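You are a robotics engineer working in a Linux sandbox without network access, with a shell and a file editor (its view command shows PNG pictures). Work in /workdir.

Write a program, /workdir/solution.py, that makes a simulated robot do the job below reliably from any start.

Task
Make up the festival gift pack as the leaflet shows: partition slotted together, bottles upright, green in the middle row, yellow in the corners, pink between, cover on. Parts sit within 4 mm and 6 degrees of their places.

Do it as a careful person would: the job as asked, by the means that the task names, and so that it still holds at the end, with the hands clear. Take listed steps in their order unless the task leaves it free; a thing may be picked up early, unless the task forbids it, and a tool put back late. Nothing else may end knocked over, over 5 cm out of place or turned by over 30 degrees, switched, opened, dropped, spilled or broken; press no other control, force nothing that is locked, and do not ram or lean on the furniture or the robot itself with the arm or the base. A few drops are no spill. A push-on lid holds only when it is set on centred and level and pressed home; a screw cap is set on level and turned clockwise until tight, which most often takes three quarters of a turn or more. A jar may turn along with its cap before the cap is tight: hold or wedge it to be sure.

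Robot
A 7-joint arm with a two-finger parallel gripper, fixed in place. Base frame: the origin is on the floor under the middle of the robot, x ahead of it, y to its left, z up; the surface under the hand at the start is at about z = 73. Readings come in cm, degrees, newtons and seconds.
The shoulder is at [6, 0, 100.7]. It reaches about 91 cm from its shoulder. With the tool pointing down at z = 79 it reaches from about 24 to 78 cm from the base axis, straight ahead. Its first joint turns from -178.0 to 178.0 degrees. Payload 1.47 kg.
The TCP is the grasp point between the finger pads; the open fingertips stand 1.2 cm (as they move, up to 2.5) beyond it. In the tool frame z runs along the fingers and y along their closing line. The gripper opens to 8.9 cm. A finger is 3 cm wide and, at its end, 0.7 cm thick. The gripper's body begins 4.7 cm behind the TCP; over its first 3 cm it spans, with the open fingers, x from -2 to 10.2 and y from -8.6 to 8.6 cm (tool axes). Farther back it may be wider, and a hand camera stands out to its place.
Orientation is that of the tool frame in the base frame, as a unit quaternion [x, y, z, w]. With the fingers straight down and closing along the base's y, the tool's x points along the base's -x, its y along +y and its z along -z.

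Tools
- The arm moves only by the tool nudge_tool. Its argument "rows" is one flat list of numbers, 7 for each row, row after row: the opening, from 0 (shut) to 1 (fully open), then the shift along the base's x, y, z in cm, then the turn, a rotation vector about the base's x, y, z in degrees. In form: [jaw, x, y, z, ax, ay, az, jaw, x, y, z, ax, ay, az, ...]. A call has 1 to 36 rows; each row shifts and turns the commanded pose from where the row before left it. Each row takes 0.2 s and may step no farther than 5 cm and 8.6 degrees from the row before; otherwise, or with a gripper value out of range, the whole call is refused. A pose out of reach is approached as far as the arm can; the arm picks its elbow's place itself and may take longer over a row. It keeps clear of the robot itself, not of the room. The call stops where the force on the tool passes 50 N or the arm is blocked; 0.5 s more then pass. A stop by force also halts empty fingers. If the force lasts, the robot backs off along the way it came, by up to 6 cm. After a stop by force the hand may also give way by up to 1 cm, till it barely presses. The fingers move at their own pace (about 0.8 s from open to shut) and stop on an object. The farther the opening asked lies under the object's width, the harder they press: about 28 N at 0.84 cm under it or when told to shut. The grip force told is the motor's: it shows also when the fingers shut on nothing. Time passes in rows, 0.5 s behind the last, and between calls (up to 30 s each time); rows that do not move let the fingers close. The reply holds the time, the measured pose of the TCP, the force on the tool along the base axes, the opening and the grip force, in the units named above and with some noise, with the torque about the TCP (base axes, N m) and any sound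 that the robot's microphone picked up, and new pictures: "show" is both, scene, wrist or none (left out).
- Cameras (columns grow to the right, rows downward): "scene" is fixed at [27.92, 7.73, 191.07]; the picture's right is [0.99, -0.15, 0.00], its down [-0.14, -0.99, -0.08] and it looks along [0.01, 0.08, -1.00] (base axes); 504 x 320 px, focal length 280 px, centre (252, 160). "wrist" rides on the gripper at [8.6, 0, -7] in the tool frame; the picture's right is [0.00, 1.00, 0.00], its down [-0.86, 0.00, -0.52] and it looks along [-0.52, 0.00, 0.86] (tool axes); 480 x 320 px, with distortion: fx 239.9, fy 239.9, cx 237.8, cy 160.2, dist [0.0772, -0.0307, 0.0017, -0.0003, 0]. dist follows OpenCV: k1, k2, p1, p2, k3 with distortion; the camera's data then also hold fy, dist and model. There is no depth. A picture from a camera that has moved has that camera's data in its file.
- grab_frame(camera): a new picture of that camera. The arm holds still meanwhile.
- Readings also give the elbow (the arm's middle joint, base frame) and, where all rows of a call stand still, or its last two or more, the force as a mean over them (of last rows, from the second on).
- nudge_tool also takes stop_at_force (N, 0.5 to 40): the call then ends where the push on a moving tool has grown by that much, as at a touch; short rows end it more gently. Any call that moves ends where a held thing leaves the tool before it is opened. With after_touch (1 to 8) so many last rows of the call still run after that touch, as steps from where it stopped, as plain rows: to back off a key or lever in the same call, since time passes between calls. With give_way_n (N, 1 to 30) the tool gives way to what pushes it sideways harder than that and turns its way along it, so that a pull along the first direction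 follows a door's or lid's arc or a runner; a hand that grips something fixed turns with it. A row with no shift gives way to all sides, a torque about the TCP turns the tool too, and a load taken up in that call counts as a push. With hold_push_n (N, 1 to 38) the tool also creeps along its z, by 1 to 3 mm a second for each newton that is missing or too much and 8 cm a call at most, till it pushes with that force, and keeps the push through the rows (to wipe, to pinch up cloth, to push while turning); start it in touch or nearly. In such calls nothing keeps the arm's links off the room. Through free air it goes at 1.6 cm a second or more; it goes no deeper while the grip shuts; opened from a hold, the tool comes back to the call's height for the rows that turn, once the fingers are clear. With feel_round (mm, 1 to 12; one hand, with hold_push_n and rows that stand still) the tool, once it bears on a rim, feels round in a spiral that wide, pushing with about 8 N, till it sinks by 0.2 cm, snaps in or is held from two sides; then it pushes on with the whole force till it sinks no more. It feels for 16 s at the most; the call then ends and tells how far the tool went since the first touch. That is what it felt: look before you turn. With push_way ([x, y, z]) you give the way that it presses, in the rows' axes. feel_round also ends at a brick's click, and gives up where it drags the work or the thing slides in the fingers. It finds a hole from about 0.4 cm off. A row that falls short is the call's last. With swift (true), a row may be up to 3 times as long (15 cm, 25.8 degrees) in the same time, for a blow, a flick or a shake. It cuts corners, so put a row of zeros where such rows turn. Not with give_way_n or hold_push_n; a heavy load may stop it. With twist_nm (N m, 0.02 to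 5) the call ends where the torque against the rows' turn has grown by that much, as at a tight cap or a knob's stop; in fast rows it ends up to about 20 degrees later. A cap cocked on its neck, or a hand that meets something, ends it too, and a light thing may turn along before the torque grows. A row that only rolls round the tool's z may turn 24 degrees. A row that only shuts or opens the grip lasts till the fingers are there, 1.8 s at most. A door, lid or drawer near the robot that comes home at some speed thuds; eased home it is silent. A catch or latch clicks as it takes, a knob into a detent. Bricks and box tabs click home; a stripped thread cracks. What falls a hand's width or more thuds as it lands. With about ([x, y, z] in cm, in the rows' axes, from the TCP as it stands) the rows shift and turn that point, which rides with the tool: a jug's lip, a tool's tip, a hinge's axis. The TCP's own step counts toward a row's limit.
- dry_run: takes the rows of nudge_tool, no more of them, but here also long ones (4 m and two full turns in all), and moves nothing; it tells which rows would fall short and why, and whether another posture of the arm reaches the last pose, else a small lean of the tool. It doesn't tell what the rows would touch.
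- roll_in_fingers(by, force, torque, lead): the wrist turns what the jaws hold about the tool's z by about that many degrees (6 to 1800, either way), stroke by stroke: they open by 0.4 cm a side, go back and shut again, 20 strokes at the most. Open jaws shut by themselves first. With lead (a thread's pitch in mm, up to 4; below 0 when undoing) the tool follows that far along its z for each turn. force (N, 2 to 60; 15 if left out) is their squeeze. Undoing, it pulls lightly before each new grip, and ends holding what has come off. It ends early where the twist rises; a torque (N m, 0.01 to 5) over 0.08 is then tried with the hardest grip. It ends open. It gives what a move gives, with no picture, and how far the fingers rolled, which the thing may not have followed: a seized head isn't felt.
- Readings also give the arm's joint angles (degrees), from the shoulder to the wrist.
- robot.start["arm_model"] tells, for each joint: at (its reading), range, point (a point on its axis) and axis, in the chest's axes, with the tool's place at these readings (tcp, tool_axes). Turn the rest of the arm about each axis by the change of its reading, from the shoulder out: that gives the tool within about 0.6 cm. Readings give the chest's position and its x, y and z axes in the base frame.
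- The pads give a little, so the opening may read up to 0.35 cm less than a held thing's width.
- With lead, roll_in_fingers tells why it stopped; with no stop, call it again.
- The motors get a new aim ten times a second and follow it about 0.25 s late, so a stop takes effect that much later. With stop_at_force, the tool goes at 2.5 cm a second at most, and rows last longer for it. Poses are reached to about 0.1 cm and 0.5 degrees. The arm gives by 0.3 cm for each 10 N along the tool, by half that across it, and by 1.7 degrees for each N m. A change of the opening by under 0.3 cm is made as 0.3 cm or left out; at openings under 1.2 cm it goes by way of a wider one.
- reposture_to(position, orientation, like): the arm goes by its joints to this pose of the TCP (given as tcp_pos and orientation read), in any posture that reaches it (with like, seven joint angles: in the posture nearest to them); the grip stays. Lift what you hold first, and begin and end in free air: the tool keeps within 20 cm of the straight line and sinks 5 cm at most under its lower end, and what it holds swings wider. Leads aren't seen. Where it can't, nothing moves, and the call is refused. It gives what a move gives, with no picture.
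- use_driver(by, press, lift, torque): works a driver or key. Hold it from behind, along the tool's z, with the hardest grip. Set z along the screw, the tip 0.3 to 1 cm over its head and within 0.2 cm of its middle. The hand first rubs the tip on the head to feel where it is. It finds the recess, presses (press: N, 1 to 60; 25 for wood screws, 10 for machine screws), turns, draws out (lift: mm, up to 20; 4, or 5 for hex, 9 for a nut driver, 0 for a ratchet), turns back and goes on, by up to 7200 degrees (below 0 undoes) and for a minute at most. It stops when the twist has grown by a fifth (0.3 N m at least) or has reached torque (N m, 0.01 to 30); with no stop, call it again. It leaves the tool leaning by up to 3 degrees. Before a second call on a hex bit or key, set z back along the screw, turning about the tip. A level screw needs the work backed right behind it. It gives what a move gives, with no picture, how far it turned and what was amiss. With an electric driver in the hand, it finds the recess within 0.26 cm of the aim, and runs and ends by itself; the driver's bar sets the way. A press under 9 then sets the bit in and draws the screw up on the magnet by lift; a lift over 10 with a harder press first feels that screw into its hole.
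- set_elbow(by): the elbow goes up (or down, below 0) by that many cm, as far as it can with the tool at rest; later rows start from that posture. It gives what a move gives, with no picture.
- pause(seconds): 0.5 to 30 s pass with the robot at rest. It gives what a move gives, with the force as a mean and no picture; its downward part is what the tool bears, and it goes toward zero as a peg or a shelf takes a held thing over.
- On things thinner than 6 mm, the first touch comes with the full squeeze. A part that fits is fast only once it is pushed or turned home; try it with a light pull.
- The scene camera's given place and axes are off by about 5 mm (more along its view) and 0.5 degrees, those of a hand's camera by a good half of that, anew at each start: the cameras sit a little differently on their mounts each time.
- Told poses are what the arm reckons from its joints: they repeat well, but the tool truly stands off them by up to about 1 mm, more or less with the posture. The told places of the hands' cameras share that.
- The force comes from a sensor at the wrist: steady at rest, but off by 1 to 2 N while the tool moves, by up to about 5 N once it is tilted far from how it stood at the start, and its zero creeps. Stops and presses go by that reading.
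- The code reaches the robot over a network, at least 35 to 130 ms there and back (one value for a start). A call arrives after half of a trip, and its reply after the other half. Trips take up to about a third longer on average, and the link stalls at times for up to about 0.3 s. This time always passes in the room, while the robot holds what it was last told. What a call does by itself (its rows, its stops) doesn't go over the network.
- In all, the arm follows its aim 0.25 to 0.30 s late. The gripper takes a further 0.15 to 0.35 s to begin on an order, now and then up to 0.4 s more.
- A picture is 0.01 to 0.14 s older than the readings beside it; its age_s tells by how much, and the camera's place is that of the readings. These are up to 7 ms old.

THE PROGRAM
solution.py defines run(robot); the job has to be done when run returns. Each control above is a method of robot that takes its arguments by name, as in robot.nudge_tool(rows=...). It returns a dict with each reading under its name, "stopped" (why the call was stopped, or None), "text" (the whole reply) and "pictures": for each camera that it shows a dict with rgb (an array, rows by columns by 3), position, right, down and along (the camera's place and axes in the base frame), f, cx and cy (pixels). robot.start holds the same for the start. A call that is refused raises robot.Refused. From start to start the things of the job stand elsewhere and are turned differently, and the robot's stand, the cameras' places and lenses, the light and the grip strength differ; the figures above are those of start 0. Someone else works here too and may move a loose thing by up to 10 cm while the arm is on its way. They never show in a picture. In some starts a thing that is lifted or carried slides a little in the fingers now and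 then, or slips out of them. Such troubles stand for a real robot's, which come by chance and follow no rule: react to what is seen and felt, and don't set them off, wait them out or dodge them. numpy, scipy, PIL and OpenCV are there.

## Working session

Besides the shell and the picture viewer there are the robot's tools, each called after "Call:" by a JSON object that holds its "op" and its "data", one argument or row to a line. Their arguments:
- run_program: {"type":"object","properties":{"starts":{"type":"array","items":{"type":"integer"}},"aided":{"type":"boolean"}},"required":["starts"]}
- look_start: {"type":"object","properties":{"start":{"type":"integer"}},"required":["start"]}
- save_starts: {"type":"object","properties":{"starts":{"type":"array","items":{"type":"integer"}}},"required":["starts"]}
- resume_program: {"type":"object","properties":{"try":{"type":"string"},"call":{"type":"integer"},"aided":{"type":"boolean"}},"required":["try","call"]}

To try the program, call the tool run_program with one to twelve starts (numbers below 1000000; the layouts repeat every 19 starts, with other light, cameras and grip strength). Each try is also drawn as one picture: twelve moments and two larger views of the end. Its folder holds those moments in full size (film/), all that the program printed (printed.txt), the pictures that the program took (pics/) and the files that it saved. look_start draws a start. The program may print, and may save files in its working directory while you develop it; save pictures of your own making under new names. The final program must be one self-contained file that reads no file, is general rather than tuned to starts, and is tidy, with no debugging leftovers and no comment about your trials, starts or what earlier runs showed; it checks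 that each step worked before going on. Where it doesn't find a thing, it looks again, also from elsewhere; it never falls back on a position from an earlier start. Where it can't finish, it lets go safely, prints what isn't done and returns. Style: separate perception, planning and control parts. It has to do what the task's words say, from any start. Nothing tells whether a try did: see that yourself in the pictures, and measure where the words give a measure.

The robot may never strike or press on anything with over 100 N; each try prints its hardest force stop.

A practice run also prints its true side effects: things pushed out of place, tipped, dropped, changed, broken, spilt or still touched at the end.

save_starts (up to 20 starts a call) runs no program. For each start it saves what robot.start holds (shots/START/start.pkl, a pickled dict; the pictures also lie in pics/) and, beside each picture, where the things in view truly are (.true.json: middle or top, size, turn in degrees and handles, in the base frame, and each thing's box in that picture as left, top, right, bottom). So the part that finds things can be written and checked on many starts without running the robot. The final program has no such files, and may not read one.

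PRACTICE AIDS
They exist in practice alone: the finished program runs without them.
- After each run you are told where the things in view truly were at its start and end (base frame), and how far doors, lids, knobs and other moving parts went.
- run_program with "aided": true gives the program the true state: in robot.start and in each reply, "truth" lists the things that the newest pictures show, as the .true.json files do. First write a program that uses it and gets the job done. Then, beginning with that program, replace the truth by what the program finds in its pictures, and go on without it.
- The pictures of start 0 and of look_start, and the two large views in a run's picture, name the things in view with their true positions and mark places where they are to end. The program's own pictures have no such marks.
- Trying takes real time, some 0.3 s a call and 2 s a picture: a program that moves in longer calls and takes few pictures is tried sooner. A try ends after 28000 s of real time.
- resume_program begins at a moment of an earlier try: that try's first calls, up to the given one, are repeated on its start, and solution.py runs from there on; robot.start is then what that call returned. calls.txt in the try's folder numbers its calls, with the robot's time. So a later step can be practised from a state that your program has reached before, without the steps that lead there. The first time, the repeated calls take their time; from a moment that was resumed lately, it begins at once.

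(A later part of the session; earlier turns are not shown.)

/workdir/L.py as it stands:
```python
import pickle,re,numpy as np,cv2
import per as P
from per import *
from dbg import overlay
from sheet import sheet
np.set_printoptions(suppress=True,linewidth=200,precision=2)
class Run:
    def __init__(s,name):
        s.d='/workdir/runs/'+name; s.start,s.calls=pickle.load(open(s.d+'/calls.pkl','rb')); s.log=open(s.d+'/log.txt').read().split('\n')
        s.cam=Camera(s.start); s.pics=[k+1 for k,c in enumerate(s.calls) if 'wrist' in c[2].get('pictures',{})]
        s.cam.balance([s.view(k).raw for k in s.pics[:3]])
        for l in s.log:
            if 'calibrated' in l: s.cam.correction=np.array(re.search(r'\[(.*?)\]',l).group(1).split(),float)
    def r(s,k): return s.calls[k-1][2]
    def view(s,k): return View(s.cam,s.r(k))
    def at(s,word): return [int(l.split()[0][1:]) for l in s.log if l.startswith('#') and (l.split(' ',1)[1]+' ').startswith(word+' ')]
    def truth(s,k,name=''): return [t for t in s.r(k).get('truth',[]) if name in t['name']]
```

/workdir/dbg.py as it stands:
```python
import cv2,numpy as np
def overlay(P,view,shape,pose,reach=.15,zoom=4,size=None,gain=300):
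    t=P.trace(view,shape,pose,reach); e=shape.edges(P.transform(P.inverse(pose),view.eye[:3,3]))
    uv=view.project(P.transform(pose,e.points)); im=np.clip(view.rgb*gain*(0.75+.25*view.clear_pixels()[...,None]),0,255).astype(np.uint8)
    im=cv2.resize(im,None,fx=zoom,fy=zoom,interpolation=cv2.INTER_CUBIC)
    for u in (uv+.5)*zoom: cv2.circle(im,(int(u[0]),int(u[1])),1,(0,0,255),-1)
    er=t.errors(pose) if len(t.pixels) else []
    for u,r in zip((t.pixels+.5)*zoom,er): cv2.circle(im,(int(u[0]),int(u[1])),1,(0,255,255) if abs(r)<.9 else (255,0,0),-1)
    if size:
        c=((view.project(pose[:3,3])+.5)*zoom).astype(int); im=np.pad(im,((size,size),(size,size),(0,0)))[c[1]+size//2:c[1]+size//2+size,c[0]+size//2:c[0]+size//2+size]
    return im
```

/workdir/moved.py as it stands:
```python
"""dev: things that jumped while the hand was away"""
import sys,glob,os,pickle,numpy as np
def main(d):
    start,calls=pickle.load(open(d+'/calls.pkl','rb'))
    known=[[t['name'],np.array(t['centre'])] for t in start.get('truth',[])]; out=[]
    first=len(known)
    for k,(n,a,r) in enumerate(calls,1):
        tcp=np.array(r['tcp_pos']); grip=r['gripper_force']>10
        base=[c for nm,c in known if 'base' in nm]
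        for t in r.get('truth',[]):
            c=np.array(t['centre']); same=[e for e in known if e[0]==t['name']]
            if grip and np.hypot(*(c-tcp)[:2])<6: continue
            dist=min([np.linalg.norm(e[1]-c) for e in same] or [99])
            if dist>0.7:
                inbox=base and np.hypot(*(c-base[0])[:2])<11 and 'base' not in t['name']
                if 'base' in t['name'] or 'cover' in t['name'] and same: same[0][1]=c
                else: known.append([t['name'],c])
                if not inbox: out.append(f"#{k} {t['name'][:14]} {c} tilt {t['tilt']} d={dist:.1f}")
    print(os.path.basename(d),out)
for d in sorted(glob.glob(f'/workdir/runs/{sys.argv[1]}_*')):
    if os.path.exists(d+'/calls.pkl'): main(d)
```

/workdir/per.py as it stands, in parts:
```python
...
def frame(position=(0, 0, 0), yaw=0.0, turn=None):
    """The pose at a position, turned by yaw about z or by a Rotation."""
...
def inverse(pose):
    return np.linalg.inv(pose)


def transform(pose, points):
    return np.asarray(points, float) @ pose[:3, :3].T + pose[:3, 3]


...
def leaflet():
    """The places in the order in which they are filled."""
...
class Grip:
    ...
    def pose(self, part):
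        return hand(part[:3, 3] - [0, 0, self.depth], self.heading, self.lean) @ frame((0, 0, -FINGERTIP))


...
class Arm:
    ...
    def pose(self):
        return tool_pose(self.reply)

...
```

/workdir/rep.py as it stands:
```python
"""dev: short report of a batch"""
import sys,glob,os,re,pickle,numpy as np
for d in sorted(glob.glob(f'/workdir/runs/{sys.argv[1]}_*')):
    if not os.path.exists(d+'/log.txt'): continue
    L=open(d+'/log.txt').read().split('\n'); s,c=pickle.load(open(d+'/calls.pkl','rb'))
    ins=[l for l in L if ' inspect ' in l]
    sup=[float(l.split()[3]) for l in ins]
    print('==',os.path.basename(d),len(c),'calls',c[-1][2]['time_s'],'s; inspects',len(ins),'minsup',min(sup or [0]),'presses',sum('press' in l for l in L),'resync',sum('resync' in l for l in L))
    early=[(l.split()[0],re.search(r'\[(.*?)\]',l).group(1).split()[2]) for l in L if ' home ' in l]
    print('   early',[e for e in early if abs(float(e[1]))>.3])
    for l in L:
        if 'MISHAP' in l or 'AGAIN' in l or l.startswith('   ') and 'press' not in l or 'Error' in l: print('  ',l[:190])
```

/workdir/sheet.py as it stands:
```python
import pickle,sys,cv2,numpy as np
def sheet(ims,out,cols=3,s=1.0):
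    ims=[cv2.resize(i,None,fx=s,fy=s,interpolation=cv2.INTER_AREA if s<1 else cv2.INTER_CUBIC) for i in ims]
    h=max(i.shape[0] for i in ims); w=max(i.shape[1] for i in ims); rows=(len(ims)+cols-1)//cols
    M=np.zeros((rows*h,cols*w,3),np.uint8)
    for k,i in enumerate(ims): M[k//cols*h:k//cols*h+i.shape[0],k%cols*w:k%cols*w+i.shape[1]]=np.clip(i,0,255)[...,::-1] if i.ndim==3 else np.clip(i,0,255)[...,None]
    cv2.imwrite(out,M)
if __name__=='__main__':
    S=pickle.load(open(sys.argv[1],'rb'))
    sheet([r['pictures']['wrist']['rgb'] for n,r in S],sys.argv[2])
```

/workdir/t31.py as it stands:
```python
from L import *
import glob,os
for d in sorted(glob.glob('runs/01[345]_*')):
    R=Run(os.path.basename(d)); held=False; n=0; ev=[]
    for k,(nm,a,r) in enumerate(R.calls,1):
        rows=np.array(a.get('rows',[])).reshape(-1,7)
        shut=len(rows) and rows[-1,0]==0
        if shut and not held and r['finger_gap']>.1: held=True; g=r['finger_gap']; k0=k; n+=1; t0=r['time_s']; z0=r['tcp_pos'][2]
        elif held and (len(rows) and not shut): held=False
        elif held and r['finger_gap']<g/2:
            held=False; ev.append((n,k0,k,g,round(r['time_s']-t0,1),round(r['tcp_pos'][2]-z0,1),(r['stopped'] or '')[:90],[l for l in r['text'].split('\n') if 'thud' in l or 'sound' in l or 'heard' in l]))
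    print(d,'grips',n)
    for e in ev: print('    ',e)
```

Call:
{"op": "run_program", "data": {
  "starts": [2,4,6,8,9,11,13,14,15,16,17,18],
  "aided": true
}}

```text
start 2: the program ran to its end; ended at 796 s after 308 calls; force stops 0; side effects: none; picture: runs/016_start2/film.png
truly, at the start (base frame, cm): gift pack base middle [45.7, -1.2, 76.0], turned -86.0 degrees; gift pack cover middle [53.4, 32.1, 79.5], turned -89.0 degrees; long partition strip middle [40.3, 32.0, 76.8], turned -89.0 degrees; long partition strip middle [42.6, 32.0, 76.8], turned -89.0 degrees; short partition strip middle [33.4, 31.9, 76.8], turned -89.0 degrees; short partition strip middle [35.7, 31.9, 76.8], turned -89.0 degrees; short partition strip middle [38.0, 31.9, 76.8], turned -89.0 degrees; mango sherbet bottle middle [33.8, -33.6, 80.0], turned 39.0 degrees; rose sherbet bottle middle [33.9, -43.0, 80.0], turned -175.0 degrees; rose sherbet bottle middle [42.9, -39.9, 80.0], turned 12.0 degrees; mango sherbet bottle middle [41.3, -32.1, 80.0], turned 21.0 degrees; khus sherbet bottle middle [32.2, -25.8, 80.0], turned -15.0 degrees; khus sherbet bottle middle [39.6, -24.2, 80.0], turned 30.0 degrees; khus sherbet bottle middle [47.1, -22.7, 80.0], turned 12.0 degrees; khus sherbet bottle middle [54.5, -21.1, 80.0], turned -6.0 degrees; mango sherbet bottle middle [48.7, -30.5, 80.0], turned 3.0 degrees
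truly, at the end (base frame, cm): gift pack base middle [45.7, -1.2, 76.0], turned -86.0 degrees; gift pack cover middle [45.6, -1.3, 83.7], turned -85.0 degrees; long partition strip middle [43.1, -1.4, 76.8], turned 94.0 degrees; short partition strip middle [46.1, -6.5, 76.8], turned -176.0 degrees; short partition strip middle [45.3, 4.1, 76.8], turned -175.0 degrees; mango sherbet bottle middle [41.1, -9.6, 80.0], turned 74.0 degrees; rose sherbet bottle middle [40.7, -4.3, 80.0], turned -125.0 degrees; rose sherbet bottle middle [51.2, -3.6, 80.0], turned 55.0 degrees; mango sherbet bottle middle [39.8, 6.3, 80.0], turned 74.0 degrees; khus sherbet bottle middle [46.3, -9.1, 80.0], turned 16.0 degrees; khus sherbet bottle middle [45.1, 6.8, 80.0], turned 75.0 degrees; khus sherbet bottle middle [45.5, 1.4, 80.0], turned 44.0 degrees; khus sherbet bottle middle [45.9, -3.9, 80.0], turned 12.0 degrees; mango sherbet bottle middle [50.4, 7.1, 80.0], turned 47.0 degrees; rose sherbet bottle middle [40.2, 1.0, 80.0], turned -147.0 degrees; rose sherbet bottle middle [50.7, 1.9, 80.0], turned 77.0 degrees
The gift pack is made up.

start 4: the program ran to its end; ended at 885 s after 353 calls; force stops 0; side effects: none; picture: runs/016_start4/film.png
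truly, at the start (base frame, cm): gift pack base middle [30.3, 38.8, 76.0], turned -145.0 degrees; gift pack cover middle [18.5, 64.2, 79.5], turned -47.0 degrees; long partition strip middle [8.8, 55.4, 76.8], turned -47.0 degrees; long partition strip middle [10.5, 56.9, 76.8], turned -47.0 degrees; short partition strip middle [3.8, 50.7, 76.8], turned -47.0 degrees; short partition strip middle [5.4, 52.2, 76.8], turned -47.0 degrees; short partition strip middle [7.1, 53.8, 76.8], turned -47.0 degrees; mango sherbet bottle middle [53.8, -0.3, 80.0], turned 82.0 degrees; rose sherbet bottle middle [60.3, -4.9, 80.0], turned 73.0 degrees; rose sherbet bottle middle [64.7, 1.4, 80.0], turned 55.0 degrees; mango sherbet bottle middle [58.1, 5.9, 80.0], turned 64.0 degrees; khus sherbet bottle middle [47.2, 4.2, 80.0], turned 28.0 degrees; khus sherbet bottle middle [51.5, 10.5, 80.0], turned 73.0 degrees; khus sherbet bottle middle [55.8, 16.7, 80.0], turned 55.0 degrees; khus sherbet bottle middle [60.2, 23.0, 80.0], turned 37.0 degrees; mango sherbet bottle middle [62.4, 12.2, 80.0], turned 46.0 degrees
truly, at the end (base frame, cm): gift pack base middle [30.3, 38.8, 76.0], turned -145.0 degrees; gift pack cover middle [30.2, 38.8, 83.7], turned -145.0 degrees; long partition strip middle [28.8, 41.0, 76.8], turned -145.0 degrees; long partition strip middle [31.9, 36.6, 76.8], turned -145.0 degrees; short partition strip middle [30.3, 38.8, 76.8], turned -55.0 degrees; short partition strip middle [34.6, 41.8, 76.8], turned -55.0 degrees; short partition strip middle [26.0, 35.7, 76.8], turned -55.0 degrees; mango sherbet bottle middle [39.9, 39.0, 80.0], turned 132.0 degrees; rose sherbet bottle middle [35.4, 36.0, 80.0], turned 131.0 degrees; rose sherbet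 bottle middle [31.1, 33.0, 80.0], turned 107.0 degrees; mango sherbet bottle middle [26.9, 29.9, 80.0], turned 113.0 degrees; khus sherbet bottle middle [36.7, 43.4, 80.0], turned 80.0 degrees; khus sherbet bottle middle [23.6, 34.2, 80.0], turned 124.0 degrees; khus sherbet bottle middle [28.0, 37.2, 80.0], turned 96.0 degrees; khus sherbet bottle middle [32.3, 40.3, 80.0], turned 66.0 degrees; mango sherbet bottle middle [20.7, 38.4, 80.0], turned 102.0 degrees
green bottle: the part slipped out of the fingers
green bottle: the part slipped out of the fingers
yellow bottle: the part slipped out of the fingers
The gift pack is made up.

start 6: the program ran to its end; ended at 775 s after 299 calls; force stops 0; side effects: none; picture: runs/016_start6/film.png
truly, at the start (base frame, cm): gift pack base middle [33.3, 37.3, 76.0], turned 41.0 degrees; gift pack cover middle [15.6, 65.8, 79.5], turned -45.0 degrees; long partition strip middle [6.3, 56.6, 76.8], turned -45.0 degrees; long partition strip middle [7.9, 58.2, 76.8], turned -45.0 degrees; short partition strip middle [1.4, 51.7, 76.8], turned -45.0 degrees; short partition strip middle [3.0, 53.3, 76.8], turned -45.0 degrees; short partition strip middle [4.7, 55.0, 76.8], turned -45.0 degrees; mango sherbet bottle middle [47.6, 6.8, 80.0], turned 74.0 degrees; rose sherbet bottle middle [53.9, -0.4, 80.0], turned 155.0 degrees; rose sherbet bottle middle [58.6, 7.0, 80.0], turned 47.0 degrees; mango sherbet bottle middle [52.7, 12.4, 80.0], turned 56.0 degrees; khus sherbet bottle middle [41.7, 12.2, 80.0], turned 20.0 degrees; khus sherbet bottle middle [46.8, 17.8, 80.0], turned 65.0 degrees; khus sherbet bottle middle [51.9, 23.4, 80.0], turned 47.0 degrees; khus sherbet bottle middle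 [57.1, 29.0, 80.0], turned 29.0 degrees; mango sherbet bottle middle [57.8, 18.0, 80.0], turned 38.0 degrees
truly, at the end (base frame, cm): gift pack base middle [33.3, 37.3, 76.0], turned 41.0 degrees; gift pack cover middle [33.3, 37.3, 83.7], turned -139.0 degrees; long partition strip middle [31.6, 39.3, 76.8], turned -139.0 degrees; long partition strip middle [35.1, 35.3, 76.8], turned -139.0 degrees; short partition strip middle [33.4, 37.3, 76.8], turned -48.0 degrees; short partition strip middle [37.4, 40.8, 76.8], turned -48.0 degrees; short partition strip middle [29.4, 33.8, 76.8], turned -49.0 degrees; mango sherbet bottle middle [42.9, 38.6, 80.0], turned 112.0 degrees; rose sherbet bottle middle [38.9, 35.1, 80.0], turned -157.0 degrees; rose sherbet bottle middle [31.8, 43.0, 80.0], turned 101.0 degrees; mango sherbet bottle middle [35.9, 46.6, 80.0], turned 99.0 degrees; khus sherbet bottle middle [39.4, 42.6, 80.0], turned 54.0 degrees; khus sherbet bottle middle [35.3, 39.2, 80.0], turned 96.0 degrees; khus sherbet bottle middle [31.5, 35.4, 80.0], turned 75.0 degrees; khus sherbet bottle middle [27.5, 32.1, 80.0], turned 57.0 degrees; mango sherbet bottle middle [23.9, 36.0, 80.0], turned 88.0 degrees
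The gift pack is made up.

start 8: the program ran to its end; ended at 821 s after 323 calls; force stops 0; side effects: none; picture: runs/016_start8/film.png
truly, at the start (base frame, cm): gift pack base middle [56.9, 15.6, 76.0], turned -16.0 degrees; gift pack cover middle [61.3, 47.9, 79.5], turned 79.0 degrees; long partition strip middle [47.6, 46.3, 76.8], turned -102.0 degrees; long partition strip middle [49.9, 45.8, 76.8], turned -102.0 degrees; short partition strip middle [40.9, 47.7, 76.8], turned -102.0 degrees; short partition strip middle [43.1, 47.2, 76.8], turned -102.0 degrees; short partition strip middle [45.4, 46.7, 76.8], turned -102.0 degrees; mango sherbet bottle middle [41.8, -11.6, 80.0], turned 20.0 degrees; rose sherbet bottle middle [40.9, -19.6, 80.0], turned 11.0 degrees; rose sherbet bottle middle [48.5, -20.5, 80.0], turned -7.0 degrees; mango sherbet bottle middle [49.4, -12.5, 80.0], turned 2.0 degrees; khus sherbet bottle middle [42.8, -3.7, 80.0], turned -34.0 degrees; khus sherbet bottle middle [50.3, -4.6, 80.0], turned 11.0 degrees; khus sherbet bottle middle [57.9, -5.4, 80.0], turned -7.0 degrees; khus sherbet bottle middle [65.4, -6.3, 80.0], turned -25.0 degrees; mango sherbet bottle middle [56.9, -13.4, 80.0], turned -16.0 degrees
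truly, at the end (base frame, cm): gift pack base middle [56.9, 15.6, 76.0], turned -16.0 degrees; gift pack cover middle [56.8, 15.6, 83.7], turned -16.0 degrees; long partition strip middle [57.5, 18.1, 76.8], turned 164.0 degrees; long partition strip middle [56.1, 13.0, 76.8], turned 164.0 degrees; short partition strip middle [61.9, 14.1, 76.8], turned -106.0 degrees; short partition strip middle [51.7, 17.1, 76.8], turned -106.0 degrees; mango sherbet bottle middle [63.0, 8.3, 80.0], turned 46.0 degrees; rose sherbet bottle middle [58.1, 9.8, 80.0], turned 53.0 degrees; rose sherbet bottle middle [61.0, 19.9, 80.0], turned 40.0 degrees; mango sherbet bottle middle [50.8, 22.9, 80.0], turned 47.0 degrees; khus sherbet bottle middle [64.5, 13.4, 80.0], turned -15.0 degrees; khus sherbet bottle middle [59.4, 14.9, 80.0], turned 30.0 degrees; khus sherbet bottle middle [54.4, 16.3, 80.0], turned 18.0 degrees; khus sherbet bottle middle [49.3, 17.8, 80.0], turned 5.0 degrees; mango sherbet bottle middle [66.1, 18.5, 80.0], turned 17.0 degrees; rose sherbet bottle middle [55.8, 21.4, 80.0], turned 21.0 degrees
The gift pack is made up.

start 9: the program ran to its end; ended at 787 s after 316 calls; force stops 0; side effects: none; picture: runs/016_start9/film.png
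truly, at the start (base frame, cm): gift pack base middle [28.6, 41.9, 76.0], turned -51.0 degrees; gift pack cover middle [16.9, 72.5, 79.5], turned -42.0 degrees; long partition strip middle [8.1, 62.8, 76.8], turned -42.0 degrees; long partition strip middle [9.7, 64.5, 76.8], turned -42.0 degrees; short partition strip middle [3.5, 57.7, 76.8], turned -42.0 degrees; short partition strip middle [5.0, 59.4, 76.8], turned -42.0 degrees; short partition strip middle [6.6, 61.1, 76.8], turned -42.0 degrees; mango sherbet bottle middle [44.5, 17.3, 80.0], turned 74.0 degrees; rose sherbet bottle middle [49.9, 9.5, 80.0], turned 9.0 degrees; rose sherbet bottle middle [55.5, 17.3, 80.0], turned 47.0 degrees; mango sherbet bottle middle [49.7, 22.8, 80.0], turned 56.0 degrees; khus sherbet bottle middle [38.7, 22.8, 80.0], turned 20.0 degrees; khus sherbet bottle middle [43.9, 28.3, 80.0], turned 65.0 degrees; khus sherbet bottle middle [49.1, 33.8, 80.0], turned 47.0 degrees; khus sherbet bottle middle [54.3, 39.4, 80.0], turned 29.0 degrees; mango sherbet bottle middle [54.9, 28.3, 80.0], turned 38.0 degrees
truly, at the end (base frame, cm): gift pack base middle [28.5, 41.9, 76.0], turned -51.0 degrees; gift pack cover middle [28.5, 41.8, 83.7], turned -51.0 degrees; long partition strip middle [26.4, 40.2, 76.8], turned -51.0 degrees; short partition strip middle [31.8, 37.7, 76.8], turned -141.0 degrees; short partition strip middle [25.2, 46.0, 76.8], turned -142.0 degrees; mango sherbet bottle middle [37.6, 39.0, 80.0], turned 100.0 degrees; rose sherbet bottle middle [22.7, 40.6, 80.0], turned 60.0 degrees; rose sherbet bottle middle [31.0, 47.3, 80.0], turned 90.0 degrees; mango sherbet bottle middle [27.7, 51.4, 80.0], turned 95.0 degrees; khus sherbet bottle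 middle [30.2, 39.8, 80.0], turned 43.0 degrees; khus sherbet bottle middle [26.9, 43.9, 80.0], turned 92.0 degrees; khus sherbet bottle middle [23.6, 48.1, 80.0], turned 79.0 degrees; khus sherbet bottle middle [33.5, 35.7, 80.0], turned 42.0 degrees; mango sherbet bottle middle [19.4, 44.8, 80.0], turned 81.0 degrees; rose sherbet bottle middle [34.3, 43.0, 80.0], turned 63.0 degrees; rose sherbet bottle middle [26.1, 36.5, 80.0], turned 109.0 degrees
long strip: the part slipped out of the fingers
The gift pack is made up.

start 11: the program ran to its end; ended at 769 s after 299 calls; force stops 0; side effects: none; picture: runs/016_start11/film.png
truly, at the start (base frame, cm): gift pack base middle [34.8, 30.1, 76.0], turned 4.0 degrees; gift pack cover middle [22.2, 59.7, 79.5], turned -43.0 degrees; long partition strip middle [13.2, 50.1, 76.8], turned -43.0 degrees; long partition strip middle [14.8, 51.8, 76.8], turned -43.0 degrees; short partition strip middle [8.5, 45.1, 76.8], turned -43.0 degrees; short partition strip middle [10.1, 46.8, 76.8], turned -43.0 degrees; short partition strip middle [11.7, 48.5, 76.8], turned -43.0 degrees; mango sherbet bottle middle [55.1, -2.1, 80.0], turned -60.0 degrees; rose sherbet bottle middle [64.1, -8.8, 80.0], turned 49.0 degrees; rose sherbet bottle middle [68.3, -2.2, 80.0], turned 46.0 degrees; mango sherbet bottle middle [62.6, 3.4, 80.0], turned 55.0 degrees; khus sherbet bottle middle [50.1, 3.1, 80.0], turned 121.0 degrees; khus sherbet bottle middle [56.9, 9.0, 80.0], turned 64.0 degrees; khus sherbet bottle middle [62.2, 14.4, 80.0], turned 46.0 degrees; khus sherbet bottle middle [67.5, 19.8, 80.0], turned 28.0 degrees; mango sherbet bottle middle [67.9, 8.8, 80.0], turned 37.0 degrees
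truly, at the end (base frame, cm): gift pack base middle [34.8, 30.1, 76.0], turned 4.0 degrees; gift pack cover middle [34.8, 30.1, 83.7], turned 5.0 degrees; long partition strip middle [34.6, 32.7, 76.8], turned -176.0 degrees; long partition strip middle [34.9, 27.4, 76.8], turned -176.0 degrees; short partition strip middle [34.8, 30.1, 76.8], turned -86.0 degrees; short partition strip middle [40.0, 30.5, 76.8], turned -86.0 degrees; short partition strip middle [29.5, 29.7, 76.8], turned -86.0 degrees; mango sherbet bottle middle [26.5, 34.7, 80.0], turned 2.0 degrees; rose sherbet bottle middle [32.5, 24.5, 80.0], turned 100.0 degrees; rose sherbet bottle middle [31.9, 35.2, 80.0], turned 101.0 degrees; mango sherbet bottle middle [42.4, 35.9, 80.0], turned 95.0 degrees; khus sherbet bottle middle [37.4, 30.2, 80.0], turned 161.0 degrees; khus sherbet bottle middle [31.8, 30.1, 80.0], turned 103.0 degrees; khus sherbet bottle middle [26.9, 29.5, 80.0], turned 86.0 degrees; khus sherbet bottle middle [42.8, 30.7, 80.0], turned 50.0 degrees; mango sherbet bottle middle [27.3, 24.3, 80.0], turned 77.0 degrees
The gift pack is made up.

start 13: the program ran to its end; ended at 784 s after 314 calls; force stops 0; side effects: none; picture: runs/016_start13/film.png
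truly, at the start (base frame, cm): gift pack base middle [36.4, 49.8, 76.0], turned 93.0 degrees; gift pack cover middle [18.8, 75.1, 79.5], turned -46.0 degrees; long partition strip middle [9.3, 66.0, 76.8], turned -46.0 degrees; long partition strip middle [11.0, 67.6, 76.8], turned -46.0 degrees; short partition strip middle [4.3, 61.2, 76.8], turned -46.0 degrees; short partition strip middle [6.0, 62.8, 76.8], turned -46.0 degrees; short partition strip middle [7.7, 64.4, 76.8], turned -46.0 degrees; mango sherbet bottle middle [50.1, 19.8, 80.0], turned 72.0 degrees; rose sherbet bottle middle [55.7, 14.2, 80.0], turned 63.0 degrees; rose sherbet bottle middle [61.1, 19.6, 80.0], turned 45.0 degrees; mango sherbet bottle middle [55.4, 25.2, 80.0], turned 54.0 degrees; khus sherbet bottle middle [44.4, 25.5, 80.0], turned 18.0 degrees; khus sherbet bottle middle [49.7, 30.9, 80.0], turned 63.0 degrees; khus sherbet bottle middle [55.1, 36.2, 80.0], turned 45.0 degrees; khus sherbet bottle middle [58.9, 42.6, 80.0], turned -69.0 degrees; mango sherbet bottle middle [60.8, 30.6, 80.0], turned 36.0 degrees
truly, at the end (base frame, cm): gift pack base middle [36.4, 49.8, 76.0], turned 93.0 degrees; gift pack cover middle [36.4, 49.8, 83.7], turned -87.0 degrees; long partition strip middle [39.0, 49.9, 76.8], turned -87.0 degrees; long partition strip middle [33.7, 49.7, 76.8], turned -87.0 degrees; short partition strip middle [36.6, 44.5, 76.8], turned -177.0 degrees; short partition strip middle [36.1, 55.1, 76.8], turned -178.0 degrees; mango sherbet bottle middle [31.5, 41.6, 80.0], turned 105.0 degrees; rose sherbet bottle middle [31.3, 46.7, 80.0], turned 109.0 degrees; rose sherbet bottle middle [41.8, 47.4, 80.0], turned 79.0 degrees; mango sherbet bottle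 middle [42.1, 42.0, 80.0], turned 77.0 degrees; khus sherbet bottle middle [36.6, 41.8, 80.0], turned 38.0 degrees; khus sherbet bottle middle [36.4, 47.1, 80.0], turned 85.0 degrees; khus sherbet bottle middle [36.3, 52.4, 80.0], turned 68.0 degrees; khus sherbet bottle middle [36.0, 57.7, 80.0], turned -46.0 degrees; mango sherbet bottle middle [41.3, 58.0, 80.0], turned 66.0 degrees; rose sherbet bottle middle [41.5, 52.6, 80.0], turned 61.0 degrees
short strip: the part slipped out of the fingers
The gift pack is made up.

start 14: the program ran to its end; ended at 785 s after 301 calls; force stops 0; side effects: none; picture: runs/016_start14/film.png
truly, at the start (base frame, cm): gift pack base middle [39.4, 47.6, 76.0], turned 153.0 degrees; gift pack cover middle [16.1, 77.6, 79.5], turned -48.0 degrees; long partition strip middle [6.4, 68.8, 76.8], turned -48.0 degrees; long partition strip middle [8.1, 70.3, 76.8], turned -48.0 degrees; short partition strip middle [1.3, 64.1, 76.8], turned -48.0 degrees; short partition strip middle [3.0, 65.7, 76.8], turned -48.0 degrees; short partition strip middle [4.7, 67.2, 76.8], turned -48.0 degrees; mango sherbet bottle middle [49.8, 14.3, 80.0], turned 70.0 degrees; rose sherbet bottle middle [56.0, 9.8, 80.0], turned -131.0 degrees; rose sherbet bottle middle [60.9, 13.7, 80.0], turned 43.0 degrees; mango sherbet bottle middle [55.4, 19.5, 80.0], turned 52.0 degrees; khus sherbet bottle middle [44.3, 20.1, 80.0], turned 16.0 degrees; khus sherbet bottle middle [49.9, 25.3, 80.0], turned 61.0 degrees; khus sherbet bottle middle [55.4, 30.5, 80.0], turned 43.0 degrees; khus sherbet bottle middle [60.9, 35.8, 80.0], turned 25.0 degrees; mango sherbet bottle middle [60.9, 24.7, 80.0], turned 34.0 degrees
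truly, at the end (base frame, cm): gift pack base middle [39.4, 47.6, 76.0], turned 153.0 degrees; gift pack cover middle [39.3, 47.5, 83.7], turned -27.0 degrees; long partition strip middle [38.1, 45.2, 76.8], turned 153.0 degrees; short partition strip middle [39.4, 47.5, 76.8], turned -117.0 degrees; short partition strip middle [44.0, 45.2, 76.8], turned -117.0 degrees; short partition strip middle [34.6, 50.0, 76.8], turned -117.0 degrees; mango sherbet bottle middle [44.0, 39.1, 80.0], turned 98.0 degrees; rose sherbet bottle middle [34.5, 44.0, 80.0], turned -86.0 degrees; rose sherbet bottle middle [44.2, 51.0, 80.0], turned 83.0 degrees; mango sherbet bottle middle [48.9, 48.7, 80.0], turned 79.0 degrees; khus sherbet bottle middle [46.3, 43.9, 80.0], turned 36.0 degrees; khus sherbet bottle middle [32.3, 51.2, 80.0], turned 95.0 degrees; khus sherbet bottle middle [37.0, 48.8, 80.0], turned 69.0 degrees; khus sherbet bottle middle [41.7, 46.3, 80.0], turned 45.0 degrees; mango sherbet bottle middle [34.7, 55.9, 80.0], turned 73.0 degrees; rose sherbet bottle middle [39.4, 53.4, 80.0], turned 66.0 degrees
The gift pack is made up.

start 15: the program ran to its end; ended at 838 s after 323 calls; force stops 0; side effects: none; picture: runs/016_start15/film.png
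truly, at the start (base frame, cm): gift pack base middle [52.4, 14.2, 76.0], turned -25.0 degrees; gift pack cover middle [58.7, 45.8, 79.5], turned -93.0 degrees; long partition strip middle [45.7, 46.5, 76.8], turned -93.0 degrees; long partition strip middle [48.0, 46.4, 76.8], turned -93.0 degrees; short partition strip middle [38.8, 46.8, 76.8], turned -93.0 degrees; short partition strip middle [41.1, 46.7, 76.8], turned -93.0 degrees; short partition strip middle [43.4, 46.6, 76.8], turned -93.0 degrees; mango sherbet bottle middle [36.1, -20.7, 80.0], turned 24.0 degrees; rose sherbet bottle middle [35.7, -28.7, 80.0], turned 15.0 degrees; rose sherbet bottle middle [43.3, -29.0, 80.0], turned -3.0 degrees; mango sherbet bottle middle [43.7, -21.0, 80.0], turned 6.0 degrees; khus sherbet bottle middle [36.4, -12.7, 80.0], turned -30.0 degrees; khus sherbet bottle middle [44.0, -13.0, 80.0], turned 15.0 degrees; khus sherbet bottle middle [51.6, -13.4, 80.0], turned -3.0 degrees; khus sherbet bottle middle [59.2, -13.7, 80.0], turned -21.0 degrees; mango sherbet bottle middle [51.2, -21.3, 80.0], turned -12.0 degrees
truly, at the end (base frame, cm): gift pack base middle [52.4, 14.2, 76.0], turned -25.0 degrees; gift pack cover middle [52.3, 14.3, 83.7], turned 155.0 degrees; long partition strip middle [53.4, 16.6, 76.8], turned 155.0 degrees; long partition strip middle [51.3, 11.8, 76.8], turned 156.0 degrees; short partition strip middle [52.4, 14.2, 76.8], turned -113.0 degrees; short partition strip middle [57.2, 12.0, 76.8], turned -114.0 degrees; short partition strip middle [47.5, 16.4, 76.8], turned -114.0 degrees; mango sherbet bottle middle [57.3, 6.4, 80.0], turned 65.0 degrees; rose sherbet bottle middle [52.5, 8.3, 80.0], turned 70.0 degrees;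 rose sherbet bottle middle [57.0, 17.8, 80.0], turned 54.0 degrees; mango sherbet bottle middle [61.8, 15.7, 80.0], turned 52.0 degrees; khus sherbet bottle middle [59.6, 10.9, 80.0], turned 4.0 degrees; khus sherbet bottle middle [54.7, 13.1, 80.0], turned 49.0 degrees; khus sherbet bottle middle [49.9, 15.4, 80.0], turned 32.0 degrees; khus sherbet bottle middle [45.2, 17.5, 80.0], turned 18.0 degrees; mango sherbet bottle middle [47.3, 22.4, 80.0], turned 42.0 degrees
The gift pack is made up.

start 16: the program ran to its end; ended at 823 s after 328 calls; force stops 0; side effects: none; picture: runs/016_start16/film.png
truly, at the start (base frame, cm): gift pack base middle [41.6, 45.8, 76.0], turned -127.0 degrees; gift pack cover middle [25.9, 74.5, 79.5], turned -48.0 degrees; long partition strip middle [16.1, 65.8, 76.8], turned -48.0 degrees; long partition strip middle [17.8, 67.3, 76.8], turned -48.0 degrees; short partition strip middle [10.9, 61.2, 76.8], turned -48.0 degrees; short partition strip middle [12.7, 62.7, 76.8], turned -48.0 degrees; short partition strip middle [14.4, 64.2, 76.8], turned -48.0 degrees; mango sherbet bottle middle [53.6, 21.4, 80.0], turned 58.0 degrees; rose sherbet bottle middle [57.6, 13.1, 80.0], turned -70.0 degrees; rose sherbet bottle middle [64.3, 18.5, 80.0], turned 31.0 degrees; mango sherbet bottle middle [60.1, 25.3, 80.0], turned 40.0 degrees; khus sherbet bottle middle [49.5, 28.2, 80.0], turned 4.0 degrees; khus sherbet bottle middle [55.9, 32.2, 80.0], turned 49.0 degrees; khus sherbet bottle middle [62.4, 36.1, 80.0], turned 31.0 degrees; khus sherbet bottle middle [68.9, 40.1, 80.0], turned 13.0 degrees; mango sherbet bottle middle [66.6, 29.3, 80.0], turned 22.0 degrees
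truly, at the end (base frame, cm): gift pack base middle [41.5, 45.9, 76.0], turned -127.0 degrees; gift pack cover middle [41.6, 45.9, 83.7], turned -127.0 degrees; long partition strip middle [39.5, 47.6, 76.8], turned -127.0 degrees; long partition strip middle [43.7, 44.3, 76.8], turned -127.0 degrees; short partition strip middle [41.5, 45.9, 76.8], turned 143.0 degrees; short partition strip middle [44.8, 50.1, 76.8], turned 143.0 degrees; short partition strip middle [38.4, 41.7, 76.8], turned 143.0 degrees; mango sherbet bottle middle [32.5, 42.8, 80.0], turned 92.0 degrees; rose sherbet bottle middle [38.9, 51.2, 80.0], turned -27.0 degrees; rose sherbet bottle middle [35.7, 47.0, 80.0], turned 71.0 degrees; mango sherbet bottle middle [42.2, 55.4, 80.0], turned 72.0 degrees; khus sherbet bottle middle [40.0, 43.8, 80.0], turned 24.0 degrees; khus sherbet bottle middle [43.2, 48.0, 80.0], turned 68.0 degrees; khus sherbet bottle middle [36.7, 39.6, 80.0], turned 51.0 degrees; khus sherbet bottle middle [46.3, 52.1, 80.0], turned 34.0 degrees; mango sherbet bottle middle [40.9, 36.4, 80.0], turned 43.0 degrees
green bottle: the bottle is no longer where it was
The gift pack is made up.

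start 17: the program ran to its end; ended at 773 s after 301 calls; force stops 0; side effects: none; picture: runs/016_start17/film.png
truly, at the start (base frame, cm): gift pack base middle [36.9, 33.9, 76.0], turned -78.0 degrees; gift pack cover middle [18.6, 62.2, 79.5], turned -41.0 degrees; long partition strip middle [9.9, 52.4, 76.8], turned -41.0 degrees; long partition strip middle [11.4, 54.1, 76.8], turned -41.0 degrees; short partition strip middle [5.4, 47.2, 76.8], turned -41.0 degrees; short partition strip middle [6.9, 48.9, 76.8], turned -41.0 degrees; short partition strip middle [8.4, 50.6, 76.8], turned -41.0 degrees; mango sherbet bottle middle [51.8, -1.1, 80.0], turned 116.0 degrees; rose sherbet bottle middle [57.9, -4.8, 80.0], turned 67.0 degrees; rose sherbet bottle middle [62.9, 0.9, 80.0], turned 49.0 degrees; mango sherbet bottle middle [55.8, 6.8, 80.0], turned -118.0 degrees; khus sherbet bottle middle [45.8, 5.6, 80.0], turned 22.0 degrees; khus sherbet bottle middle [50.7, 11.3, 80.0], turned 67.0 degrees; khus sherbet bottle middle [55.7, 17.1, 80.0], turned 49.0 degrees; khus sherbet bottle middle [60.6, 22.9, 80.0], turned 31.0 degrees; mango sherbet bottle middle [61.7, 11.9, 80.0], turned 40.0 degrees
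truly, at the end (base frame, cm): gift pack base middle [36.8, 33.9, 76.0], turned -77.0 degrees; gift pack cover middle [36.8, 33.8, 83.7], turned -77.0 degrees; long partition strip middle [34.2, 33.4, 76.8], turned -77.0 degrees; short partition strip middle [37.9, 28.8, 76.8], turned -167.0 degrees; short partition strip middle [35.6, 39.1, 76.8], turned -168.0 degrees; mango sherbet bottle middle [33.4, 24.9, 80.0], turned 159.0 degrees; rose sherbet bottle middle [32.3, 30.0, 80.0], turned 123.0 degrees; rose sherbet bottle middle [42.6, 32.5, 80.0], turned 91.0 degrees; mango sherbet bottle middle [40.2, 42.8, 80.0], turned -74.0 degrees; khus sherbet bottle middle [38.5, 26.1, 80.0], turned 54.0 degrees; khus sherbet bottle middle [35.1, 41.7, 80.0], turned 108.0 degrees; khus sherbet bottle middle [36.2, 36.5, 80.0], turned 81.0 degrees; khus sherbet bottle middle [37.4, 31.3, 80.0], turned 54.0 degrees; mango sherbet bottle middle [43.8, 27.3, 80.0], turned 64.0 degrees; rose sherbet bottle middle [31.1, 35.3, 80.0], turned 154.0 degrees; rose sherbet bottle middle [41.4, 37.7, 80.0], turned 113.0 degrees
The gift pack is made up.

start 18: the program ran to its end; ended at 768 s after 302 calls; force stops 0; side effects: none; picture: runs/016_start18/film.png
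truly, at the start (base frame, cm): gift pack base middle [31.7, 44.0, 76.0], turned -154.0 degrees; gift pack cover middle [16.5, 69.5, 79.5], turned -55.0 degrees; long partition strip middle [5.8, 61.9, 76.8], turned -55.0 degrees; long partition strip middle [7.7, 63.2, 76.8], turned -55.0 degrees; short partition strip middle [0.2, 57.9, 76.8], turned -55.0 degrees; short partition strip middle [2.1, 59.3, 76.8], turned -55.0 degrees; short partition strip middle [3.9, 60.6, 76.8], turned -55.0 degrees; mango sherbet bottle middle [45.6, 16.3, 80.0], turned 69.0 degrees; rose sherbet bottle middle [51.0, 10.4, 80.0], turned 60.0 degrees; rose sherbet bottle middle [56.6, 15.4, 80.0], turned 42.0 degrees; mango sherbet bottle middle [51.3, 21.4, 80.0], turned 51.0 degrees; khus sherbet bottle middle [40.3, 22.2, 80.0], turned 15.0 degrees; khus sherbet bottle middle [45.9, 27.3, 80.0], turned 60.0 degrees; khus sherbet bottle middle [51.5, 32.4, 80.0], turned 42.0 degrees; khus sherbet bottle middle [57.2, 37.5, 80.0], turned 24.0 degrees; mango sherbet bottle middle [56.9, 26.5, 80.0], turned 33.0 degrees
truly, at the end (base frame, cm): gift pack base middle [31.7, 44.0, 76.0], turned -154.0 degrees; gift pack cover middle [31.6, 44.0, 83.7], turned -154.0 degrees; long partition strip middle [32.9, 41.6, 76.8], turned -154.0 degrees; short partition strip middle [36.5, 46.3, 76.8], turned -64.0 degrees; short partition strip middle [27.0, 41.7, 76.8], turned -64.0 degrees; mango sherbet bottle middle [26.8, 35.7, 80.0], turned 106.0 degrees; rose sherbet bottle middle [31.6, 38.0, 80.0], turned 104.0 degrees; rose sherbet bottle middle [31.8, 49.9, 80.0], turned 89.0 degrees; mango sherbet bottle middle [22.2, 45.2, 80.0], turned 96.0 degrees; khus sherbet bottle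 middle [24.5, 40.5, 80.0], turned 48.0 degrees; khus sherbet bottle middle [29.4, 42.9, 80.0], turned 87.0 degrees; khus sherbet bottle middle [34.1, 45.1, 80.0], turned 65.0 degrees; khus sherbet bottle middle [38.9, 47.5, 80.0], turned 44.0 degrees; mango sherbet bottle middle [36.5, 52.1, 80.0], turned 66.0 degrees; rose sherbet bottle middle [27.4, 47.6, 80.0], turned 176.0 degrees; rose sherbet bottle middle [36.5, 40.3, 80.0], turned 100.0 degrees
The gift pack is made up.
```

```bash
cd /workdir && cat > endcheck.py <<'E'
"""dev: end errors from the truth in an aided run's last pictures"""
import sys,glob,os
from L import *
def check(name):
    R=Run(name); tr=R.r(len(R.calls)).get('truth',[])
    for k in R.pics[-2:]:
        for t in R.r(k).get('truth',[]):
            if not any(t['name']==u['name'] and np.linalg.norm(np.subtract(t['centre'],u['centre']))<.5 for u in tr): tr=tr+[t]
    b=[t for t in tr if 'base' in t['name']]
    if not b: return print(name,'no base')
    B=frame(b[0]['centre'],b[0]['yaw']); worst={}
    for t in tr:
        if t is b[0]: continue
        p=transform(inverse(B),t['centre']); key={'khus':'green','rose':'pink','mang':'yellow','long':'long','shor':'short','gift':'cover'}.get(t['name'][:4])
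        if not key: continue
        d=min(np.linalg.norm(p[:2]-pl.pose[:2,3]) for pl in leaflet() if pl.kind==key)
        w=worst.setdefault(key,[0,0,0]); w[0]+=1; w[1]=max(w[1],d); w[2]=max(w[2],t['tilt'])
    print(name,' '.join(f"{k}:{v[0]}/{v[1]:.2f}/{v[2]}" for k,v in worst.items()))
for d in sorted(glob.glob(f'/workdir/runs/{sys.argv[1]}_*')): check(os.path.basename(d))
E
python endcheck.py 016; python rep.py 016 | grep -v 'early \[\]' | cut -c1-170; sed -i "s/runs\/01\[345\]_\*'/runs\/'+__import__('sys').argv[1]+'_*'/" t31.py; python t31.py 016 | grep -B1 '^    '; python moved.py 016
```

```text
016_start11 cover:1/0.00/0 long:2/0.10/0 short:3/0.09/0 yellow:3/0.13/0 pink:2/0.13/0 green:4/0.40/0
016_start13 cover:1/0.00/0 long:2/0.07/0 short:3/0.10/1 yellow:3/0.14/0 pink:2/0.18/0 green:4/0.22/0
016_start14 cover:1/0.14/0 long:2/0.10/0 short:3/0.12/0 yellow:3/0.19/0 pink:2/0.16/0 green:4/0.20/0
016_start15 cover:1/0.14/0 long:2/0.12/0 short:3/0.10/0 yellow:3/0.37/0 pink:2/0.09/0 green:4/0.13/0
016_start16 cover:1/0.10/0 long:2/0.16/0 short:3/0.12/0 yellow:3/0.15/0 pink:2/0.04/0 green:4/0.15/0
016_start17 cover:1/0.10/0 long:2/0.10/0 short:3/0.11/0 yellow:3/0.07/0 pink:2/0.14/0 green:4/0.10/0
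016_start18 cover:1/0.10/0 long:2/0.06/0 short:3/0.10/0 yellow:3/0.15/0 pink:2/0.09/0 green:4/0.10/0
016_start2 cover:1/0.14/0 long:2/0.05/0 short:3/0.03/0 yellow:3/0.17/0 pink:2/0.13/0 green:4/0.08/0
016_start4 cover:1/0.10/0 long:2/0.09/0 short:3/0.07/0 yellow:3/0.19/0 pink:2/0.11/0 green:4/0.19/0
016_start6 cover:1/0.00/0 long:2/0.06/0 short:3/0.10/0 yellow:3/0.15/0 pink:2/0.14/0 green:4/0.26/0
016_start8 cover:1/0.10/0 long:2/0.14/0 short:3/0.11/0 yellow:3/0.10/0 pink:2/0.12/0 green:4/0.06/0
016_start9 cover:1/0.10/0 long:2/0.08/0 short:3/0.10/0 yellow:3/0.09/0 pink:2/0.05/0 green:4/0.11/0
== 016_start11 299 calls 768.5 s; inspects 18 minsup 0.82 presses 0 resync 1
== 016_start13 314 calls 784.1 s; inspects 20 minsup 0.05 presses 0 resync 2
      #73 t=179.6 [5.92, 62.95, 88.1] gap 0.0 stop=stopped in row 7: the held thing left the tool; the commande []
   #73 MISHAP the part slipped out of the fingers
== 016_start14 301 calls 785.2 s; inspects 18 minsup 0.83 presses 1 resync 1
== 016_start15 323 calls 837.7 s; inspects 20 minsup 0.86 presses 0 resync 0
== 016_start16 328 calls 822.7 s; inspects 18 minsup 0.77 presses 9 resync 3
   #100 AGAIN
   #166 MISHAP the bottle is no longer where it was
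== 016_start17 301 calls 773.0 s; inspects 18 minsup 0.9 presses 0 resync 0
== 016_start18 302 calls 767.9 s; inspects 19 minsup 0.76 presses 0 resync 1
== 016_start2 307 calls 795.9 s; inspects 18 minsup 0.79 presses 0 resync 2
      REFUSED reposture_to it found no way there; nothing moved
== 016_start4 353 calls 885.3 s; inspects 18 minsup 0.85 presses 0 resync 0
      #156 t=384.5 [47.16, 4.29, 92.89] gap 0.0 stop=stopped in row 6: the held thing left the tool; the commande []
   #156 MISHAP the part slipped out of the fingers
      #174 t=423.9 [39.94, 31.03, 101.09] gap 0.0 stop=stopped in row 14: the held thing left the tool; the command ['heard: thud']
   #174 MISHAP the part slipped out of the fingers
      #282 t=700.1 [66.45, 18.43, 93.29] gap 0.0 stop=stopped in row 6: the held thing left the tool; the commande []
   #282 MISHAP the part slipped out of the fingers
== 016_start6 299 calls 775.4 s; inspects 18 minsup 0.82 presses 0 resync 0
== 016_start8 323 calls 820.7 s; inspects 20 minsup 0.83 presses 0 resync 3
== 016_start9 316 calls 787.4 s; inspects 20 minsup 0.07 presses 0 resync 1
   early [('#76', '0.62'), ('#221', '0.49')]
      #22 t=60.6 [8.1, 62.85, 86.9] gap 0.0 stop=stopped in row 6: the held thing left the tool; the commande []
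   #22 MISHAP the part slipped out of the fingers
runs/016_start13 grips 19
     (4, 72, 73, 0.27, 1.8, 7.5, 'stopped in row 7: the held thing left the tool; the commanded pose is now the measured one', [])
--
runs/016_start4 grips 21
     (9, 155, 156, 2.89, 1.6, 6.1, 'stopped in row 6: the held thing left the tool; the commanded pose is now the measured one', [])
     (10, 172, 174, 2.89, 6.5, 14.3, 'stopped in row 14: the held thing left the tool; the commanded pose is now the measured on', ['heard: thud'])
     (17, 281, 282, 2.89, 1.6, 6.4, 'stopped in row 6: the held thing left the tool; the commanded pose is now the measured one', [])
--
runs/016_start9 grips 19
     (1, 21, 22, 0.29, 1.6, 6.2, 'stopped in row 6: the held thing left the tool; the commanded pose is now the measured one', [])
016_start11 []
016_start13 ['#5 rose sherbet b [66.4 25.  80. ] tilt 0 d=7.6', '#17 rose sherbet b [71.8 30.4 80. ] tilt 0 d=7.6', '#17 mango sherbet  [66.1 36.  80. ] tilt 0 d=7.6']
016_start14 []
016_start15 []
016_start16 []
016_start17 []
016_start18 ['#14 rose sherbet b [60.3 20.5 80. ] tilt 0 d=6.3', '#17 rose sherbet b [67.9 25.6 80. ] tilt 0 d=9.2']
016_start2 ['#7 rose sherbet b [ 50.4 -39.8  80. ] tilt 0 d=7.5']
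016_start4 ['#7 rose sherbet b [69.   7.6 80. ] tilt 0 d=7.5', '#175 khus sherbet b [42.7 26.2 79.2] tilt 0 d=16.2']
016_start6 []
016_start8 []
016_start9 []
```

```bash
cd /workdir && grep -E '^#(9[0-9]|10[0-9]|16[0-9]|17[0-9]|18[0-2]) ' runs/016_start16/log.txt | cut -c1-200; cat > t32.py <<'E'
from L import *
import sys
R=Run(sys.argv[1]); x,y=map(float,sys.argv[2:4]); last=None
for k in range(1,len(R.calls)+1):
    for t in R.r(k).get('truth',[]):
        if 'bottle' in t['name'] and np.hypot(t['centre'][0]-x,t['centre'][1]-y)<1.5:
            s=(t['centre'],t['tilt'],t['yaw'])
            if s!=last: print(k,s,R.r(k)['tcp_pos'],R.r(k)['finger_gap'],R.r(k)['wrist_force']); last=s
E
python t32.py 016_start11 32 30;  grep -E ' inspect (green|pink|yellow)' runs/016_start11/log.txt | cut -c1-100; python t32.py 016_start15 57.3 6.4
```

```text
#91 base [[41.59 45.87 79.09] yaw 52.6 tilt 0.0 sup 0.94 n 245 sd [0.01 0.01 0.   0.   0.   0.06]]
#92 over [ 0.02  0.02 -0.04] 15.99
#92 base [[41.66 45.81 79.09] yaw 52.6 tilt 0.0 sup 0.85 n 179 sd [0.01 0.   0.   0.   0.   0.04]]
#93 down [0.02 0.07 5.08]
#94   press [38.38 41.73 85.63] [ 0.2  -0.43  1.83] (0.11 0.19 0.00)
#95   press [38.39 41.71 85.61] [ 0.23 -0.79  3.79] (0.14 0.31 0.03)
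#96   press [38.38 41.68 85.59] [-0.05  0.25  3.77] (0.18 0.31 -0.01)
#97   press [38.38 41.68 85.59] [-0.04  0.21  3.7 ] (0.19 0.31 -0.01)
#98   press [38.38 41.68 85.59] [-0.04  0.19  3.7 ] (0.18 0.29 -0.02)
#99   press [38.39 41.67 85.59] [-0.02  0.18  3.68] (0.17 0.32 -0.01)
#100   press [38.39 41.67 85.59] [-0.05  0.15  3.69] (0.17 0.31 -0.01)
#100 AGAIN
#102 resync 0.17
#102 base [[41.59 45.86 79.09] yaw 52.6 tilt 0.0 sup 0.96 n 247 sd [0.01 0.01 0.   0.   0.   0.06]]
#103 over [-0.03  0.02 -0.01] 16.00
#103 base [[41.63 45.81 79.09] yaw 52.6 tilt 0.0 sup 0.94 n 198 sd [0.01 0.   0.   0.   0.   0.04]]
#104 down [ 0.09 -0.02  4.93]
#105   press [38.42 41.61 85.5 ] [ 2.17 -0.95  1.82] (0.05 0.09 -0.04)
#106   press [38.5  41.58 85.23] [ 0.4  -0.38  0.13] (0.06 0.11 0.00)
#107 down [ 0.15 -0.06  0.08]
#108 home True [ 0.14 -0.01 -0.  ]
#163 base [[41.55 45.88 79.09] yaw 52.5 tilt 0.0 sup 0.90 n 349 sd [0.01 0.01 0.   0.   0.   0.05]]
#163 inspect green 0.81 [0.05 0.01 0.08] 0.00
#166 cap 18 [[67.78 37.56 86.61] yaw -0.0 tilt 0.0 sup 0.42 n 55 sd [0.01 0.01 0.05 0.   0.   0.  ]]
#166 MISHAP the bottle is no longer where it was
#170 base [[41.52 45.91 79.09] yaw 52.5 tilt 0.0 sup 0.93 n 383 sd [0.01 0.01 0.   0.   0.   0.05]]
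#173 base [[41.51 45.91 79.09] yaw 52.5 tilt 0.0 sup 0.92 n 446 sd [0.01 0.01 0.   0.   0.   0.05]]
#177 bottles ((green [68.92 40.04 86.19]) (pink [57.52 13.24 86.4 ]) (pink [64.17 18.58 86.44]) (yellow [73.04 33.22 86.15]) (yellow [60.05 25.36 86.48]) (yellow [53.62 21.42 86.36]) (yellow [66.55 29
#178 bottles ((green [68.92 40.04 86.19]) (pink [57.52 13.24 86.4 ]) (pink [64.17 18.58 86.44]) (yellow [73.04 33.22 86.15]) (yellow [60.05 25.36 86.48]) (yellow [53.62 21.42 86.36]) (yellow [66.55 29
#181 cap 24 [[69.03 40.11 86.36] yaw -0.0 tilt 0.0 sup 0.92 n 113 sd [0.01 0.01 0.03 0.   0.   0.  ]]
112 ([32.2, 29.9, 87.7], 0, 103.0) [32.22, 29.91, 94.45] 2.88 [-0.4, 0.1, -1.6]
113 ([32.2, 30.0, 80.0], 0, 103.0) [32.23, 29.97, 86.78] 2.88 [-0.5, -0.2, 0.2]
114 ([32.2, 29.9, 80.0], 0, 103.0) [32.21, 29.93, 86.79] 2.88 [-0.6, -0.3, 0.3]
115 ([32.5, 29.6, 80.0], 0, 103.0) [32.2, 29.92, 86.74] 3.8 [-0.7, 0.3, -2.1]
116 ([31.8, 30.1, 80.0], 0, 103.0) [32.19, 29.91, 98.13] 3.8 [-0.3, 0.0, -0.6]
#119 inspect green 0.83 [-0.29  0.22  0.09] 0.00
#134 inspect green 0.90 [-0.03 -0.07  0.19] 0.00
#149 inspect green 0.82 [0.11 0.02 0.06] 0.00
#164 inspect green 0.86 [ 0.   -0.    0.09] 0.00
#179 inspect pink 0.82 [ 0.11  0.06 -0.05] 0.00
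#194 inspect pink 0.82 [-0.02 -0.04  0.04] 0.00
#209 inspect pink 0.99 [-0.05 -0.03  0.01] 0.00
#224 inspect pink 1.00 [-0.07  0.14 -0.07] 0.00
#239 inspect yellow 0.84 [-0.   -0.03  0.09] 0.00
#254 inspect yellow 0.93 [-0.01 -0.03  0.09] 0.00
#269 inspect yellow 0.96 [0.04 0.09 0.07] 0.00
#284 inspect yellow 0.98 [0.01 0.11 0.12] 0.00
301 ([57.4, 6.1, 87.7], 0, 65.0) [57.47, 6.14, 94.47] 2.88 [-0.4, 0.3, -1.1]
302 ([57.5, 6.1, 80.0], 0, 65.0) [57.5, 6.18, 86.74] 2.88 [-0.4, 0.3, 0.4]
303 ([57.4, 6.1, 80.0], 0, 65.0) [57.48, 6.17, 86.74] 2.88 [-0.6, 0.6, 0.7]
304 ([57.3, 6.4, 80.0], 0, 65.0) [57.48, 6.18, 86.74] 3.81 [-0.2, 0.3, 0.2]
```

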